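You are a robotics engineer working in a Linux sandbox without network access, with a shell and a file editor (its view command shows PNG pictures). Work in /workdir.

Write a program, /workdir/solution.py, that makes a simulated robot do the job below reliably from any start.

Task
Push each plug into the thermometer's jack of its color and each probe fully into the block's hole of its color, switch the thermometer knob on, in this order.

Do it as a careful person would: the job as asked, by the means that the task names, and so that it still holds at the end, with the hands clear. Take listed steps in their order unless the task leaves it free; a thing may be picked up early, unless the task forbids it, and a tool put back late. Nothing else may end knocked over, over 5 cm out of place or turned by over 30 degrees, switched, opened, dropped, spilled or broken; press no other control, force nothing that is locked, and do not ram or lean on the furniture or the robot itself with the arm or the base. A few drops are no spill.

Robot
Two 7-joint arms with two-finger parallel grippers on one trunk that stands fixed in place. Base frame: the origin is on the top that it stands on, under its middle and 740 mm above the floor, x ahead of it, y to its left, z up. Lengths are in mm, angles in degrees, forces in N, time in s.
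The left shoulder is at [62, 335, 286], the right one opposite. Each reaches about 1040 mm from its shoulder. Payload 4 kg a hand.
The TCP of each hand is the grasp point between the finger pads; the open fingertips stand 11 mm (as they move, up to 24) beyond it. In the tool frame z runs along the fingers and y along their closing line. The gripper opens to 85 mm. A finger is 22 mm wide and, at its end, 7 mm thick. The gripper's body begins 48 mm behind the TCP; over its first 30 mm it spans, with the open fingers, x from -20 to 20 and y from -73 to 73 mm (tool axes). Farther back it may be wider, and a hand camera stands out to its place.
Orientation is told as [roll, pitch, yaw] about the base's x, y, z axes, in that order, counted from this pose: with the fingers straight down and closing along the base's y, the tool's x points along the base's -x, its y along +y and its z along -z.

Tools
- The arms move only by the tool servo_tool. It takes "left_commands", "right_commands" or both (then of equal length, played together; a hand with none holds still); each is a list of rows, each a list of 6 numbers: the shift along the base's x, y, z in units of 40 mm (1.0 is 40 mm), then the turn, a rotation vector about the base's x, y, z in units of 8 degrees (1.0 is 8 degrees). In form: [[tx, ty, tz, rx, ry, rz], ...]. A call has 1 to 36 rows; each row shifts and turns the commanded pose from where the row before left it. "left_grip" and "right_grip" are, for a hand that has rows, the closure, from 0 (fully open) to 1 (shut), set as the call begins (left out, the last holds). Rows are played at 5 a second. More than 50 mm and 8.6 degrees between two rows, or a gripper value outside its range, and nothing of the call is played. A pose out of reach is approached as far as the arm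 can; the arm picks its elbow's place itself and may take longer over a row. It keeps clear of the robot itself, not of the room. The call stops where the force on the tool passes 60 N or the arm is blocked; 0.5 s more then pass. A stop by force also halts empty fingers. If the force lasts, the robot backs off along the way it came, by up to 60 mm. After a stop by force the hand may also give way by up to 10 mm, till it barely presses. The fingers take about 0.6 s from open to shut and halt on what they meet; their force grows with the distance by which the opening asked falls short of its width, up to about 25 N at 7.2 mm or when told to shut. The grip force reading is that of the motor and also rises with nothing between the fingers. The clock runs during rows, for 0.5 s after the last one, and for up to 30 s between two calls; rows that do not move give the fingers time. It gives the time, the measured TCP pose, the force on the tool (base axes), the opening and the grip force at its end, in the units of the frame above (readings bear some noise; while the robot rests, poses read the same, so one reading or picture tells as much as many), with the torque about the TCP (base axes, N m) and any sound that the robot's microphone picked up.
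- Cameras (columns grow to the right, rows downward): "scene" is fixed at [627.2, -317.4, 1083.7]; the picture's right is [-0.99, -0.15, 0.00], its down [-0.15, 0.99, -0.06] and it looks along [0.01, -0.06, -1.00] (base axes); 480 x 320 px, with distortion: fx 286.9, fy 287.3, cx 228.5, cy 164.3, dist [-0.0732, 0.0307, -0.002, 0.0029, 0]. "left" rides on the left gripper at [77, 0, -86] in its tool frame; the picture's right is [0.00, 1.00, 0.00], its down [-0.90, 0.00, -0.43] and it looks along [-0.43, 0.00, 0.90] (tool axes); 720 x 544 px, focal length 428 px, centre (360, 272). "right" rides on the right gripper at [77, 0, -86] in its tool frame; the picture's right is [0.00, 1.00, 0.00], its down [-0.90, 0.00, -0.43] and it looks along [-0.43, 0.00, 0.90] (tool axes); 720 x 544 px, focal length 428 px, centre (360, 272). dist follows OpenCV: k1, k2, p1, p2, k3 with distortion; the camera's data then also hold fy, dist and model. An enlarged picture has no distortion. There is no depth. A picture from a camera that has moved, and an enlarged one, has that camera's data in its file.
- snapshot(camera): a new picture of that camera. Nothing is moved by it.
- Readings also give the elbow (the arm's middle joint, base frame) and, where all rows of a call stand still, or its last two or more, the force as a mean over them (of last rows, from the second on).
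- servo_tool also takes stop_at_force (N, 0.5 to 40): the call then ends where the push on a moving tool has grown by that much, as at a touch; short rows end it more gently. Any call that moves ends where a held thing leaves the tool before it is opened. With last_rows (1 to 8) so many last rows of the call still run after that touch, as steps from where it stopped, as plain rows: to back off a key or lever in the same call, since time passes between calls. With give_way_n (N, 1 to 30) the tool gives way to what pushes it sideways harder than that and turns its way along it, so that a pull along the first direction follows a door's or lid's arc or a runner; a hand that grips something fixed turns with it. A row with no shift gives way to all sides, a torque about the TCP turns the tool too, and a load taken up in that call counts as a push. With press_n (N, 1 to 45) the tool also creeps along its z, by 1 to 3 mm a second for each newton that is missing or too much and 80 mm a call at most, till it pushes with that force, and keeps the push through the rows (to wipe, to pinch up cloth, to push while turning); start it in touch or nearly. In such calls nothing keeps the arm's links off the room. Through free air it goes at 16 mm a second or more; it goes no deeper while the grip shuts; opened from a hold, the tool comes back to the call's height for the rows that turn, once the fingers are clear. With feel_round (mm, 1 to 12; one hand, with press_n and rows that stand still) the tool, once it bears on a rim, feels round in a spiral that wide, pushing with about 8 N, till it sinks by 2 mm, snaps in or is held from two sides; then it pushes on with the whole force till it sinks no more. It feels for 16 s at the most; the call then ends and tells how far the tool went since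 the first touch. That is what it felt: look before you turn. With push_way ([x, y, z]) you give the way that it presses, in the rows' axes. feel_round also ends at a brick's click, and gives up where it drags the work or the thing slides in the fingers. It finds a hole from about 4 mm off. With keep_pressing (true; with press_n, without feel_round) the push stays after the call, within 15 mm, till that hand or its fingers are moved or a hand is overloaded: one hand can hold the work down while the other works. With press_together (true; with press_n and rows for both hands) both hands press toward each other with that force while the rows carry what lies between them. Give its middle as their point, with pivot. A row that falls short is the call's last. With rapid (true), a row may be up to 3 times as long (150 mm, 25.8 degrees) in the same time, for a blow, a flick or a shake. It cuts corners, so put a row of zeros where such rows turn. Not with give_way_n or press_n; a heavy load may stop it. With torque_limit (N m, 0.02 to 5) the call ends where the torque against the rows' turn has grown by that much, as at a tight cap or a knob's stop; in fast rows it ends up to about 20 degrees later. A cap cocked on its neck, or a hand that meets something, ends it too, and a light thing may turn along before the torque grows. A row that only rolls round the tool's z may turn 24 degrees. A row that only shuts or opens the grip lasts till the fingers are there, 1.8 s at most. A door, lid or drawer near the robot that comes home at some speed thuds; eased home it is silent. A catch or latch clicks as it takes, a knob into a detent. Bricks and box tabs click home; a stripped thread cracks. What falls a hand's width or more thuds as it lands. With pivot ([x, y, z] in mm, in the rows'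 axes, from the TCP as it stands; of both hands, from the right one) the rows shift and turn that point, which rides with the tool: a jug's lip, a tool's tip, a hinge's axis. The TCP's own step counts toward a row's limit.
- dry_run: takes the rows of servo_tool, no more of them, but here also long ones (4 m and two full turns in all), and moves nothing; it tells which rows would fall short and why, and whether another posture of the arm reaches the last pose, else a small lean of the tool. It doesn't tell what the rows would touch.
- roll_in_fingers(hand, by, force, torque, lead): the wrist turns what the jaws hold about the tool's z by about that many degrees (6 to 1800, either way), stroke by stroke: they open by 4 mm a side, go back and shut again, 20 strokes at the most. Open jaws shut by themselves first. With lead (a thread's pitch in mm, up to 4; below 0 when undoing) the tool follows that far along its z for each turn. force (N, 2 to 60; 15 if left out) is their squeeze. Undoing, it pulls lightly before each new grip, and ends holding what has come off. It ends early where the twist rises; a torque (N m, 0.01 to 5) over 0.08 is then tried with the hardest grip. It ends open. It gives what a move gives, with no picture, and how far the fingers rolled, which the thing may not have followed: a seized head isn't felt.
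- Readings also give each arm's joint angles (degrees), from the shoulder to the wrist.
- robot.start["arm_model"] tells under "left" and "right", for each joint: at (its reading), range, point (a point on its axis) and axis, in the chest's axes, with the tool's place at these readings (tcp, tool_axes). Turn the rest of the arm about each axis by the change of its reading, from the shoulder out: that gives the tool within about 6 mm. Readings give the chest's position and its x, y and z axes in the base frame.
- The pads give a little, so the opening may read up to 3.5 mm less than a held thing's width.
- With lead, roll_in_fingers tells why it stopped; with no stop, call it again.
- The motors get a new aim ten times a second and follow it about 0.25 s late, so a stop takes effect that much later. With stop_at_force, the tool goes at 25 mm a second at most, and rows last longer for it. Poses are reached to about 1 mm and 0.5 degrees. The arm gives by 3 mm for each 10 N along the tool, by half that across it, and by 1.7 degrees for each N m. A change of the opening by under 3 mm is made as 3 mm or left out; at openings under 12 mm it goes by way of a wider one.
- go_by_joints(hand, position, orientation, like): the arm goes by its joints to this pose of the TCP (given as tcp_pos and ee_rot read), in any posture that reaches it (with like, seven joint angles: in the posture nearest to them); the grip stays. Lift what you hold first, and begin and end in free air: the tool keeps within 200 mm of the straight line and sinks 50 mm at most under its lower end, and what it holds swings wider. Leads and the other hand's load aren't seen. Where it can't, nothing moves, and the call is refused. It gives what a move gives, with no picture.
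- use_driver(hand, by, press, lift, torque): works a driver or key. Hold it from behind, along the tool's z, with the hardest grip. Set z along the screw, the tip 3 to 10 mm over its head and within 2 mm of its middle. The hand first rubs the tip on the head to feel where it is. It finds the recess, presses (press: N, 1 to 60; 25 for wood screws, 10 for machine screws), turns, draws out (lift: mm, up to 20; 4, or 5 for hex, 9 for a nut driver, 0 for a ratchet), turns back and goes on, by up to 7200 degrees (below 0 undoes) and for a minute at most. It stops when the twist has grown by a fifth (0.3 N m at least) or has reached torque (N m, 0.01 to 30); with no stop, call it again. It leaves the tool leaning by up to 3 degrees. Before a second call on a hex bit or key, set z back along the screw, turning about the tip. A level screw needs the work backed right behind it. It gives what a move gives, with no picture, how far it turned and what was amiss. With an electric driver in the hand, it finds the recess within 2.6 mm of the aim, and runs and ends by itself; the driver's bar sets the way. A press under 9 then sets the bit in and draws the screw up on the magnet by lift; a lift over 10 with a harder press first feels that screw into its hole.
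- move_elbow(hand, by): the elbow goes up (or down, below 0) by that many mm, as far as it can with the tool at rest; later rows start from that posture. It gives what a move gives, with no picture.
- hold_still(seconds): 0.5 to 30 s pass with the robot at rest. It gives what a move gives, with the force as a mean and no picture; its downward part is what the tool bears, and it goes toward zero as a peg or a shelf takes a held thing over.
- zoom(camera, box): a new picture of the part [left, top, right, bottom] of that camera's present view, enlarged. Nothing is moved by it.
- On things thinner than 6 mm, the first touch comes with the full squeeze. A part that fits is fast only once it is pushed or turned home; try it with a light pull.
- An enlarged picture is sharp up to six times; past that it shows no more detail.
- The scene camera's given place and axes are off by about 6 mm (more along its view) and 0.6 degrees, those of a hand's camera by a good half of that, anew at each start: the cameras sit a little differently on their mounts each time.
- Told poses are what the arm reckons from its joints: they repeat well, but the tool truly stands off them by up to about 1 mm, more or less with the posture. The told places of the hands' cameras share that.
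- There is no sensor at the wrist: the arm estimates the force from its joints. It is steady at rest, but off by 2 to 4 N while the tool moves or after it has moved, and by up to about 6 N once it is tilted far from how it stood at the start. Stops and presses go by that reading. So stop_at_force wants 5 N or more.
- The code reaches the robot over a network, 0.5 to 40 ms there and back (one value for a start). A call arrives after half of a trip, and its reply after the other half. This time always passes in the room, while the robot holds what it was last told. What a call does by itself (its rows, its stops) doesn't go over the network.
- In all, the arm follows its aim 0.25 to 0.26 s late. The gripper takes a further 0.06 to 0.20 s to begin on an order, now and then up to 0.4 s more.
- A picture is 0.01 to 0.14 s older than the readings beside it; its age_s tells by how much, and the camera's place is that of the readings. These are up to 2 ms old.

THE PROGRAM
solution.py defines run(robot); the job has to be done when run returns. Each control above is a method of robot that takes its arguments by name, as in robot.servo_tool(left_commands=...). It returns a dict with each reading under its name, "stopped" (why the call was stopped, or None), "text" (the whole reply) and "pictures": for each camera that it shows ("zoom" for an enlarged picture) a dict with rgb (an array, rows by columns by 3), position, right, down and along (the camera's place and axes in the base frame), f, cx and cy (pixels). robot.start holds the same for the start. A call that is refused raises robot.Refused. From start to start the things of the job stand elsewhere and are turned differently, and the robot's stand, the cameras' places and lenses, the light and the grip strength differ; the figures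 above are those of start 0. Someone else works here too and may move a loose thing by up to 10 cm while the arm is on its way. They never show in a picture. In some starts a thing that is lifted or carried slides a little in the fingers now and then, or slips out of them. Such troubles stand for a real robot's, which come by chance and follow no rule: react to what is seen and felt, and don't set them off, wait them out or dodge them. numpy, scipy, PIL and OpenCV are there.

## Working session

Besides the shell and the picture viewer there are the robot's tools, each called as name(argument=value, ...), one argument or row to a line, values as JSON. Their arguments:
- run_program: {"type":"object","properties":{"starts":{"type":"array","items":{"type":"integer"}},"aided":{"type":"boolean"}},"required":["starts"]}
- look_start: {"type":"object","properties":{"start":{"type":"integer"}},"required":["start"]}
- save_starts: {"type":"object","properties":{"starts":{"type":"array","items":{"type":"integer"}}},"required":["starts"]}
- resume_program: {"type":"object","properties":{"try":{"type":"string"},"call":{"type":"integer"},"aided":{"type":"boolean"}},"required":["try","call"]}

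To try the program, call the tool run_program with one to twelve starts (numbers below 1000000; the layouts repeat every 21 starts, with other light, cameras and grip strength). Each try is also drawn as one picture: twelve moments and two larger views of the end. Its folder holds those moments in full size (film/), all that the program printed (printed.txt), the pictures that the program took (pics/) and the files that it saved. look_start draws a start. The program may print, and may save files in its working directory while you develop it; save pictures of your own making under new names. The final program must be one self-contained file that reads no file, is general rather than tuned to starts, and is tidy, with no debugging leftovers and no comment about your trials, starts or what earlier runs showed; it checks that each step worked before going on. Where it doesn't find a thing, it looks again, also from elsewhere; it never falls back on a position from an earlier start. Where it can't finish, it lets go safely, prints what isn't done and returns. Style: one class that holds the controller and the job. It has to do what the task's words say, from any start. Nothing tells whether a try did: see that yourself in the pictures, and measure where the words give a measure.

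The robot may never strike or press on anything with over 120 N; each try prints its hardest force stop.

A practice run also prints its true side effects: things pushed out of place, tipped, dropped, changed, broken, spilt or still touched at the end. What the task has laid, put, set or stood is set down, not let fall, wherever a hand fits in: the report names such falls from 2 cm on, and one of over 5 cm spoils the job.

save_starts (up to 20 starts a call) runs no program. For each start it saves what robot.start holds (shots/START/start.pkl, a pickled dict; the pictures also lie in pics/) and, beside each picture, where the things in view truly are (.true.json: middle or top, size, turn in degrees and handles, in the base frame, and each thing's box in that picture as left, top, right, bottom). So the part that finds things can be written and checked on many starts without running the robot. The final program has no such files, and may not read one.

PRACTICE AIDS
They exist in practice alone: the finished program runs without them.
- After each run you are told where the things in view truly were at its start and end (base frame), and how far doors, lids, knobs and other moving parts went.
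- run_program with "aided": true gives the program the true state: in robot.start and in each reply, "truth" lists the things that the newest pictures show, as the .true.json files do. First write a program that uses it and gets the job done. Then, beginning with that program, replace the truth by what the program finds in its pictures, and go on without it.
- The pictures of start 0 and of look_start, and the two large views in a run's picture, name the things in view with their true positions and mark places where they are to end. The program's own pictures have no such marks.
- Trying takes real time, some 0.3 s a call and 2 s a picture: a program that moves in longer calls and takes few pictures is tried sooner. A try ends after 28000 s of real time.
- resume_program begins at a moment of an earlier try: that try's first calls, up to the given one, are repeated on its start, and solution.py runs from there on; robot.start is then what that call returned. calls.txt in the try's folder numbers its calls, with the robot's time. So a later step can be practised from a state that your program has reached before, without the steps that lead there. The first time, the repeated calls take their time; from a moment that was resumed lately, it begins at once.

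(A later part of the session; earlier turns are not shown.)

```bash
cd /workdir && cat src/c_see.py
```

```text
    # ------------------------------------------------------------------ pictures

    def view_of(self, picture):
        """A picture with its camera, a soft mask for each colour and the fingers' shadow."""
        rgb = cv2.GaussianBlur(picture["rgb"].astype(np.float32), (0, 0), 0.7) + 6
        red, blue = np.log(rgb[..., 0] / rgb[..., 1]), np.log(rgb[..., 2] / rgb[..., 1])
        wood = np.clip((0.35 * red - 0.6 * blue) / 0.4825, 0, 1)
        vivid = np.hypot(red - 0.35 * wood, blue + 0.6 * wood)
        hue = np.degrees(np.arctan2(blue + 0.3, red - 0.2))
        masks = {name: np.clip((vivid / level - 0.3) / 0.7, 0, 1)
                 * (np.abs(self.wrap(hue - middle)) < width)
                 for name, (middle, width, level) in self.COLOURS.items()}
        rows, columns = np.indices(red.shape) + 0.5
        rays = self.unit(np.dstack([columns - picture["cx"], rows - picture["cy"],
                                    np.full(red.shape, picture["f"])]))
        told = np.stack([picture[name] for name in ("right", "down", "along")], 1)
        view = Record(rgb=np.sqrt(rgb), shade=np.log(rgb.mean(2)), masks=masks, rays=rays,
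                      f=picture["f"], middle=np.array([picture["cx"], picture["cy"]]) - 0.5,
                      told_origin=np.array(picture["position"]), told_axes=told,
                      tool=(self.tcp, self.axes))
        view.origin, view.axes = self.mounted(view, self.mount)
        in_tool = rays @ (self.axes.T @ view.axes).T
        origin = (view.origin - self.tcp) @ self.axes
        hidden = np.zeros(red.shape, bool)
        for face in (12.0, 4.0, -4.0, -12.0):
            reach = (face - origin[0]) / np.minimum(in_tool[..., 0], -1e-3)
            y, z = (origin[k] + reach * in_tool[..., k] for k in (1, 2))
            beside, behind = np.abs(y) - self.opening / 2, self.finger_reach(self.opening) - z
            hidden |= (behind > -1) & (beside > -0.7) & ((beside < 17) | (behind > 32 + face))
        view.open = (~hidden).astype(np.float32)
        return view

    @staticmethod
    def finger_reach(opening):
        """How far the fingertips stand beyond the TCP."""
        return float(np.interp(opening, [12, 34, 60, 85], [24, 23.3, 19, 11]))

    @staticmethod
    def mounted(view, mount):
        """The camera's place and axes, corrected for how it sits on its mount."""
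        return (view.told_origin + view.told_axes @ mount[:3],
                view.told_axes @ Rotation.from_rotvec(mount[3:], degrees=True).as_matrix())

    @staticmethod
    def project(view, points):
        local = (points - view.origin) @ view.axes
        return view.f * local[..., :2] / np.maximum(local[..., 2:], 1.0) + view.middle

    def sample(self, view, image, points):
        """The image's values at a two-dimensional array of points in the room."""
        pixels = np.clip(self.project(view, points), -9, 9999).astype(np.float32)
        return cv2.remap(image, pixels[..., 0], pixels[..., 1], cv2.INTER_LINEAR)

    def plane_grid(self, centre, half, step=1.0, yaw=0.0):
        """A level square of points; columns run along `yaw` and rows to its left."""
        span = np.arange(-half, half + step / 2, step)
        return (centre + span[None, :, None] * self.heading(yaw)
                + span[:, None, None] * self.heading(yaw + 90))

    @staticmethod
    def on_level(origin, rays, height):
        return origin + rays * ((height - origin[2]) / np.minimum(rays[..., 2:], -1e-3))

    # ------------------------------------------------------------------ thermometer and block

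    def find_rack(self, view, kind, near, half, known=None):
        """Finds a row of five coloured discs at the height of this rack, or returns None."""
        size, step = self.RACKS[kind], 2.0
        grid = self.plane_grid(np.array([near[0], near[1], size.top]), half + 100, step)
        radius = np.hypot(*np.mgrid[-10:11, -10:11]) * step
        inside, ring = (radius > 5) & (radius < 13), (radius > 15.5) & (radius < 20)
        kernel = (inside / inside.sum() - ring / ring.sum()).astype(np.float32)
        discs = {name: cv2.filter2D(self.sample(view, mask * view.open, grid), -1, kernel)
                 for name, mask in view.masks.items()}
        slots = [discs[name] for name in known.order] if known else [np.max(list(discs.values()), 0)] * 5
        facing = self.bearing(near - self.shoulder) - 90
        best, count = (0.0,), len(grid) - 100
        for yaw in known.yaw + np.arange(-30, 31, 1.5) if known else facing + np.arange(-90, 90, 1.5):
            shifts = np.round(50 + np.outer(np.arange(-2, 3), self.heading(yaw)[:2])
                              * self.SOCKET_STEP / step).astype(int)
            total = sum(disc[y:y + count, x:x + count] for disc, (x, y) in zip(slots, shifts))
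            y, x = np.unravel_index(total.argmax(), total.shape)
            if total[y, x] > best[0]:
                best = total[y, x], yaw, grid[y + 50, x + 50], shifts + (x, y)
        if best[0] < (1.9 if known else 3.5):
            return None
        order = known.order if known else [max(discs, key=lambda name: discs[name][y, x])
                                           for x, y in best[3]]
        if len(set(order)) < 5:
            return None
        return Record(kind=kind, centre=best[2], yaw=float(best[1]), order=order, **vars(size))

    def disc_middles(self, view, rack):
        """Rays (camera axes) to the middles of the discs whose rims show, and their places."""
        spokes = self.heading(np.arange(0, 360, 7.5))
        radii = self.DISC_RADIUS + np.arange(-4.875, 4, 0.25)
        rays, places = [], []
        for slot, colour in enumerate(rack.order):
            centre = self.socket(rack, colour)
            clear = view.open - sum(mask for name, mask in view.masks.items() if name != colour)
            for _ in range(3):
                points = centre + spokes[:, None] * radii[None, :, None]
                profile = self.sample(view, view.masks[colour], points)
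                level = profile[:, :4].mean(1)
                good = ((level > 0.6) & (profile[:, -4:].mean(1) < 0.15)
                        & (self.sample(view, clear, points).min(1) > 0.6))
                if good.sum() < 12:
                    break
                edge = 0.25 * np.minimum(profile[good] / level[good, None], 1).sum(1) - 4.5
                fit = least_squares(lambda x: np.append(spokes[good, :2] @ x[:2] + x[2] - edge, x[2] / 2),
                                    np.zeros(3), loss="cauchy", f_scale=0.3)
                centre = centre + [*fit.x[:2], 0]
            if good.sum() >= 24 and np.sum(np.abs(fit.fun) < 0.5) >= 22:
                rays.append((centre - view.origin) @ view.axes)
                places.append((slot - 2) * self.SOCKET_STEP)
        return np.reshape(rays, (-1, 3)), np.array(places)

    def disc_errors(self, view, mount, discs, top, pose):
        origin, axes = self.mounted(view, mount)
        points = self.on_level(origin, discs[0] @ axes.T, top)
        return (points[:, :2] - pose[:2] - np.outer(discs[1], self.heading(pose[2])[:2])).ravel()

    def refine_rack(self, view, rack):
        """The rack fitted to the rims of its discs, or None where too few of them show."""
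        discs = self.disc_middles(view, rack)
        if len(discs[1]) < 2:
            return None
        fit = least_squares(lambda pose: self.disc_errors(view, self.mount, discs, rack.top, pose),
                            [*rack.centre[:2], rack.yaw], loss="soft_l1", f_scale=0.4)
        misses = np.sort(np.linalg.norm(fit.fun.reshape(-1, 2), axis=1))
        if misses[-2 if len(misses) > 3 else -1] > 0.7 + 0.008 * np.ptp(discs[1]):
            return None
        return Record(**{**vars(rack), "centre": np.array([*fit.x[:2], rack.top]), "yaw": fit.x[2]})

    def calibrate(self, sightings):
        """Fits the camera's mount to (view, rack) pairs seen from several sides."""
        kinds = list(self.RACKS)
        discs = [self.disc_middles(view, rack) for view, rack in sightings]
        racks = {rack.kind: rack for _, rack in sightings}

        def errors(x):
            poses = dict(zip(kinds, x[6:].reshape(2, 3)))
            return np.concatenate([self.disc_errors(view, x[:6], seen, rack.top, poses[rack.kind])
                                   for (view, rack), seen in zip(sightings, discs)]
                                  + [x[:3] / 3.0, x[3:6] / 0.25])

        start = np.concatenate([self.mount] + [[*racks[kind].centre[:2], racks[kind].yaw]
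                                               for kind in kinds])
        fit = least_squares(errors, start)
        return fit.x[:6], float(np.sqrt(np.mean(fit.fun[:-6] ** 2)))

    def find_table(self, view, rack):
        """The table's front edge: the longest step from dark to bright before the thermometer."""
        best = (0.0,)
        for yaw in rack.yaw + np.arange(-25, 25.1, 0.5):
            grid = self.plane_grid(rack.centre * (1, 1, 0), 330, 3.0, yaw)[:72]
            seen = self.sample(view, view.open, grid) > 0.99
            strip = self.sample(view, view.shade, grid)
            steps = (np.clip(strip[2:] - strip[:-2], -0.5, 0.5) * (seen[2:] & seen[:-2])).sum(1)
            if steps.max() > best[0]:
                best = steps.max(), yaw, grid[steps.argmax() + 1, 110]
        if best[0] < 12:
            return None
        return Record(yaw=best[1], front=best[2], along=self.heading(best[1]),
                      inward=self.heading(best[1] + 90))

    # ------------------------------------------------------------------ plugs and probes

    def outside(self, origin, rays, part, pin=False):
        """How far each ray passes outside a part's coloured outline, or that of its pin."""
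        size = self.PARTS[part.kind]
        offset, cos = origin - part.centre, rays @ part.axis
        sin = np.sqrt(np.maximum(1 - cos ** 2, 1e-6))
        across = np.abs(rays @ np.cross(part.axis, offset)) / sin
        along = (offset @ part.axis - cos * (rays @ offset)) / sin
        end, wide = size.half, 0.65 * size.radius
        pieces = [(2 - end - size.pin, -end, 2.0)] if pin else [
            (-end, end, size.radius), (end, end + 3, wide), (end + 3, end + 6, wide / 2 + 1.2),
            (end + 6, end + 10, 2.5), (end + 10, end + 14, 1.6)]
        return np.min([np.maximum(across - radius,
                                  np.abs(along - (low + high) / 2 * sin) - (high - low) / 2 * sin
                                  - np.abs(cos) * np.sqrt(np.maximum(radius ** 2 - across ** 2, 0)))
                       for low, high, radius in pieces], 0)

    def patch(self, view, part, margin):
        """The pixels round a part that nothing hides: their rays and colour values."""
        distance = np.linalg.norm(part.centre - view.origin)
        x, y = self.project(view, part.centre).astype(int)
        half, stride = int((40 + margin) * 1.5 * view.f / distance), max(1, int(0.6 * view.f / distance))
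        window = np.s_[max(y - half, 0):max(y + half, 0):stride, max(x - half, 0):max(x + half, 0):stride]
        rays = view.rays[window].reshape(-1, 3) @ view.axes.T
        others = sum(mask[window] for name, mask in view.masks.items() if name != part.colour)
        keep = ((view.open[window] - others).ravel() > 0.6) & (self.outside(view.origin, rays, part) < margin)
        return Record(origin=view.origin, rays=rays[keep], pixel=distance / view.f, stride=stride,
                      values=view.masks[part.colour][window].ravel()[keep])

    def fit_outline(self, views, shape, spread):
        """Fits shape(x), a part, to its colour in the views; x stays within about `spread` of 0.

        The part comes back with its misfit (0 is perfect) and the share of it that was seen.
        """
        x = np.zeros(len(spread))
        for blur in (1.5, 0.0):
            patches = [self.patch(view, shape(x), 3 + 3 * blur) for view in views]

            def cover(patch, part):
                gap = self.outside(patch.origin, patch.rays, part) + self.THINNING.get(part.colour, 0) * patch.pixel
                return 0.5 - 0.5 * np.tanh(gap / (2 * max(blur, 0.55 * patch.pixel)))

            def errors(x):
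                part = shape(x)
                return np.concatenate([(cover(p, part) - p.values) * p.pixel * p.stride for p in patches]
                                      + [0.5 * x / spread])

            x = least_squares(errors, x, max_nfev=20, xtol=1e-3, ftol=1e-4, method="lm").x
        part = shape(x)
        patches = [self.patch(view, part, 5) for view in views]
        models = [cover(patch, part) for patch in patches]
        part.misfit = max(float(np.sum((model - patch.values) ** 2) + 1) / (model.sum() + 1)
                          for model, patch in zip(models, patches))
        half = self.PARTS[part.kind].half
        line = part.centre + np.linspace(-half - 3, half + 14, 12)[None, :, None] * part.axis
        part.seen = min(float(self.sample(view, view.open, line).mean()) for view in views)
        return part

    def fit_lying(self, views, part, free):
        """Refines a part's pose; its height and slope are `free` only with two views or more."""
        yaw, slope = self.bearing(part.axis), np.degrees(np.arcsin(part.axis[2]))

        def shape(x):
            rise = np.radians(slope + x[4])
            return Record(colour=part.colour, kind=part.kind, centre=part.centre + x[:3],
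                          axis=self.heading(yaw + x[3]) * np.cos(rise) + UP * np.sin(rise))

        spread = np.array([20, 20, 10, 40, 20] if free else [20, 20, 0.05, 40, 0.1])
        return self.fit_outline(views, shape, spread)

    def within(self, rack, points, margin=0.0):
        """Whether points lie over a rack."""
        offset = points - rack.centre
        behind = offset @ self.heading(rack.yaw + 90)
        return ((np.abs(offset @ self.heading(rack.yaw)) < self.RACK_HALF + margin)
                & (behind > -rack.front - margin) & (behind < rack.back + margin))

    def seated_part(self, colour, kind):
        centre = self.socket(self.racks[kind], colour) + self.PARTS[kind].half * UP
        return Record(colour=colour, kind=kind, centre=centre, axis=UP)

    def find_parts(self, view, colour):
        """The plugs and probes of a colour that lie loose in the view, best fit first."""
        rays = view.rays @ view.axes.T
        mask = (view.masks[colour] * view.open > 0.45) & (rays[..., 2] < -0.25)
        for kind, rack in self.racks.items():
            on_top = self.on_level(view.origin, rays[mask], rack.top)
            loose = np.linalg.norm(on_top - self.socket(rack, colour), axis=1) > self.DISC_RADIUS + 2
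            if (colour, kind) in self.seated:
                loose &= self.outside(view.origin, rays[mask], self.seated_part(colour, kind)) > 2.5
            mask[mask] = loose
        mask = cv2.morphologyEx(mask.astype(np.uint8), cv2.MORPH_CLOSE, np.ones((3, 3), np.uint8))
        pixel = (view.origin[2] - 6) / np.maximum(-rays[..., 2], 0.25) / view.f
        width = cv2.distanceTransform(mask, cv2.DIST_L2, 5) * pixel
        count, labels = cv2.connectedComponents((width > 3.9).astype(np.uint8))
        found = []
        for label in range(1, count):
            blob = rays[labels == label]
            floor = 0.0
            for rack in self.racks.values():
                if self.within(rack, self.on_level(view.origin, blob.mean(0), rack.top + 6)):
                    floor = rack.top
            points = self.on_level(view.origin, blob, floor + 6.5)
            centre = points.mean(0)
            inward = (centre - self.table.front) @ self.table.inward
            if (len(points) < 8 or width[labels == label].max() > 11
                    or not -15 < inward < self.TABLE_DEPTH + 15 or np.ptp(points, axis=0).max() > 80):
                continue
            axis = np.linalg.eigh(np.cov(points.T))[1][:, 2]
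            guesses = [Record(colour=colour, kind=kind, axis=self.heading(self.bearing(axis) + flip),
                              centre=np.array([*centre[:2], floor + size.radius]))
                       for (kind, size), flip in product(self.PARTS.items(), (0, 180))
                       if (colour, kind) not in self.seated]
            fits = [self.fit_lying([view], guess, False) for guess in guesses]
            found += sorted((fit for fit in fits if fit.seen > 0.95), key=lambda fit: fit.misfit)[:1]
        return sorted((part for part in found if part.misfit < 0.25), key=lambda part: part.misfit)

    def fit_held(self, first, second, hole):
        """The held part, in the room, fitted to two views with different things behind it.

        Its body is the colour that both views share, and what changes between them lies behind
        it. Its rear face is brighter than its side. A needle shows against the disc round `hole`.
        """
        part, axes = self.in_room(self.held, second.tool), second.tool[1]
        size, origin = self.PARTS[part.kind], second.origin
        ways = np.stack([part.axis, axes[:, 1], np.cross(part.axis, axes[:, 1])])
        scale = np.linalg.norm(part.centre - origin) / second.f
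        body = np.minimum(1.5 * np.minimum(first.masks[part.colour], second.masks[part.colour]), 1)
        change = np.linalg.norm(2 * np.log(first.rgb / second.rgb), axis=2)
        # Between the pads the body mirrors the fingers, so colour that is missing counts little
        # unless something behind it shows there. The cord does not count at all.
        behind = 0.2 + 0.8 * np.clip((change - 0.5) / 0.4, 0, 1)
        thick = cv2.morphologyEx(body, cv2.MORPH_OPEN, cv2.getStructuringElement(cv2.MORPH_ELLIPSE, (21, 21)))
        thick[int(self.project(second, part.centre + size.half * part.axis)[1]):] = 1
        window = np.s_[190:450:2, 310:410]
        free = ((second.open > 0) & (body < thick + 0.3))[window]
        rays, body, behind = second.rays[window][free] @ second.axes.T, body[window][free], behind[window][free]
        disc = self.plane_grid(hole, 12.5, 0.5)
        radius = np.linalg.norm(disc - hole, axis=2)
        others = sum(mask for name, mask in second.masks.items() if name != part.colour)
        shown = ((radius > 3.8) & (radius < 12.5) & (self.sample(second, second.open - others, disc) > 0.7)
                 & (part.kind == "probe"))
        disc_rays = self.unit(disc - origin)[shown]
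        bare = 1 - self.sample(second, second.masks[part.colour], disc)[shown]
        arc = np.radians(np.arange(-50, 51, 10))[:, None]
        shades = {soft: cv2.GaussianBlur(first.shade + second.shade, (0, 0), 1.5 * soft) / 2 for soft in (1.5, 0.5)}

        def shape(x):
            axis = self.unit(self.turn(axes[:, 1], x[3]) @ part.axis + np.radians(x[4]) * axes[:, 1])
            return Record(colour=part.colour, kind=part.kind, axis=axis,
                          centre=part.centre + x[:3] @ ways + size.half / 2 * (part.axis - axis))

        def errors(x, soft, keep):
            trial = shape(x)
            miss = 0.5 - 0.5 * np.tanh(self.outside(origin, rays[keep], trial) / soft) - body[keep]
            miss *= np.where(miss > 0, behind[keep], 1.0)
            needle = 0.5 - 0.5 * np.tanh(self.outside(origin, disc_rays, trial, True) / soft) - bare
            spokes = np.cos(arc) * np.cross(axes[:, 1], trial.axis) + np.sin(arc) * axes[:, 1]
            rim = trial.centre + (size.half - 0.7) * trial.axis + np.stack(
                [(size.radius + step) * spokes for step in (-0.5 - soft / 2, 0.5 + soft / 2)])
            face, side = self.sample(second, shades[soft], rim)
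            return np.concatenate([1.4 * scale * miss, 0.5 * needle, 2 * np.exp(2 * np.minimum(side - face, 0)),
                                   np.arcsinh(x / (2.5, 2.0, 1.0, 5.0, 0.7))])

        fits = []
        for slide, pitch in product((0, -8, 8), (0, -6, 6, -15, 15, -28, 28)):
            x = np.array([slide, 0, 0, pitch, 0], float)
            for soft, margin in ((1.5, 9), (0.5, 3)):
                keep = self.outside(origin, rays, shape(x)) < margin
                x = least_squares(lambda y: errors(x + y - 1, soft, keep), np.ones(5), method="lm", diff_step=0.1,
                                  max_nfev=70, xtol=1e-3, ftol=1e-3).x + x - 1
            fits.append((np.sum(errors(x, 0.5, np.s_[:]) ** 2), *x))
        misfit, *x = min(fits)
        return Record(**vars(shape(np.array(x))), misfit=misfit)

    def find_hole(self, view, colour, near):
        """The middle of a socket's dark hole in its bright rim, or None where it does not show."""
        step = 0.2
        grid = self.plane_grid(near, 13, step)
        radius = np.hypot(*np.mgrid[-30:31, -30:31]) * step

        def mean(image, zone):
            return cv2.filter2D(self.sample(view, image, grid), -1, (zone / zone.sum()).astype(np.float32))[30:-30, 30:-30]

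        contrast = mean(view.shade, (radius > 2.3) & (radius < 2.9)) - mean(view.shade, radius < 1.8)
        disc = mean(view.masks[colour], radius > 4) * mean(1 - view.masks[colour], radius < 2.8)
        y, x = np.unravel_index((contrast + disc).argmax(), disc.shape)
        return grid[y + 30, x + 30] if contrast[y, x] > 0.3 and disc[y, x] > 0.3 else None

    def standing_out(self, view, colour, kind):
        """How far a part stands out of its socket, by its rear end; None if it is not seen there."""
        size, part = self.PARTS[kind], self.seated_part(colour, kind)
        end = part.centre + (size.half - 1.5) * UP
        across = self.unit(np.cross(UP, view.origin - end))
        arc = np.radians(np.r_[-145:146:10])
        spokes = np.outer(np.cos(arc), np.cross(across, UP)) + np.outer(np.sin(arc), across)
        inner = np.vstack([end + (size.radius - 0.9) * spokes] + [
            end + rise * UP + side * width * across for side in (-1, 1) for rise, width in ((7, 2.2), (9, 1.8))])
        outer = inner + 1.6 * np.vstack([spokes, -across, -across, across, across])
        steps = np.mgrid[-1:1.1:0.5, -4:size.pin + 1:0.25].reshape(2, -1).T
        inner, outer = (points + (steps @ np.stack([across, UP]))[:, None] for points in (inner, outer))
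        edge = np.linalg.norm(self.sample(view, view.rgb, inner) - self.sample(view, view.rgb, outer), axis=2)
        inside, around = (self.sample(view, view.masks[colour], points) for points in (inner, outer))
        scores = (inside * (np.minimum(edge / 5, 1) + 1 - around)).mean(1) / 2
        return float(steps[scores.argmax(), 1]) if scores.max() > 0.3 else None
```

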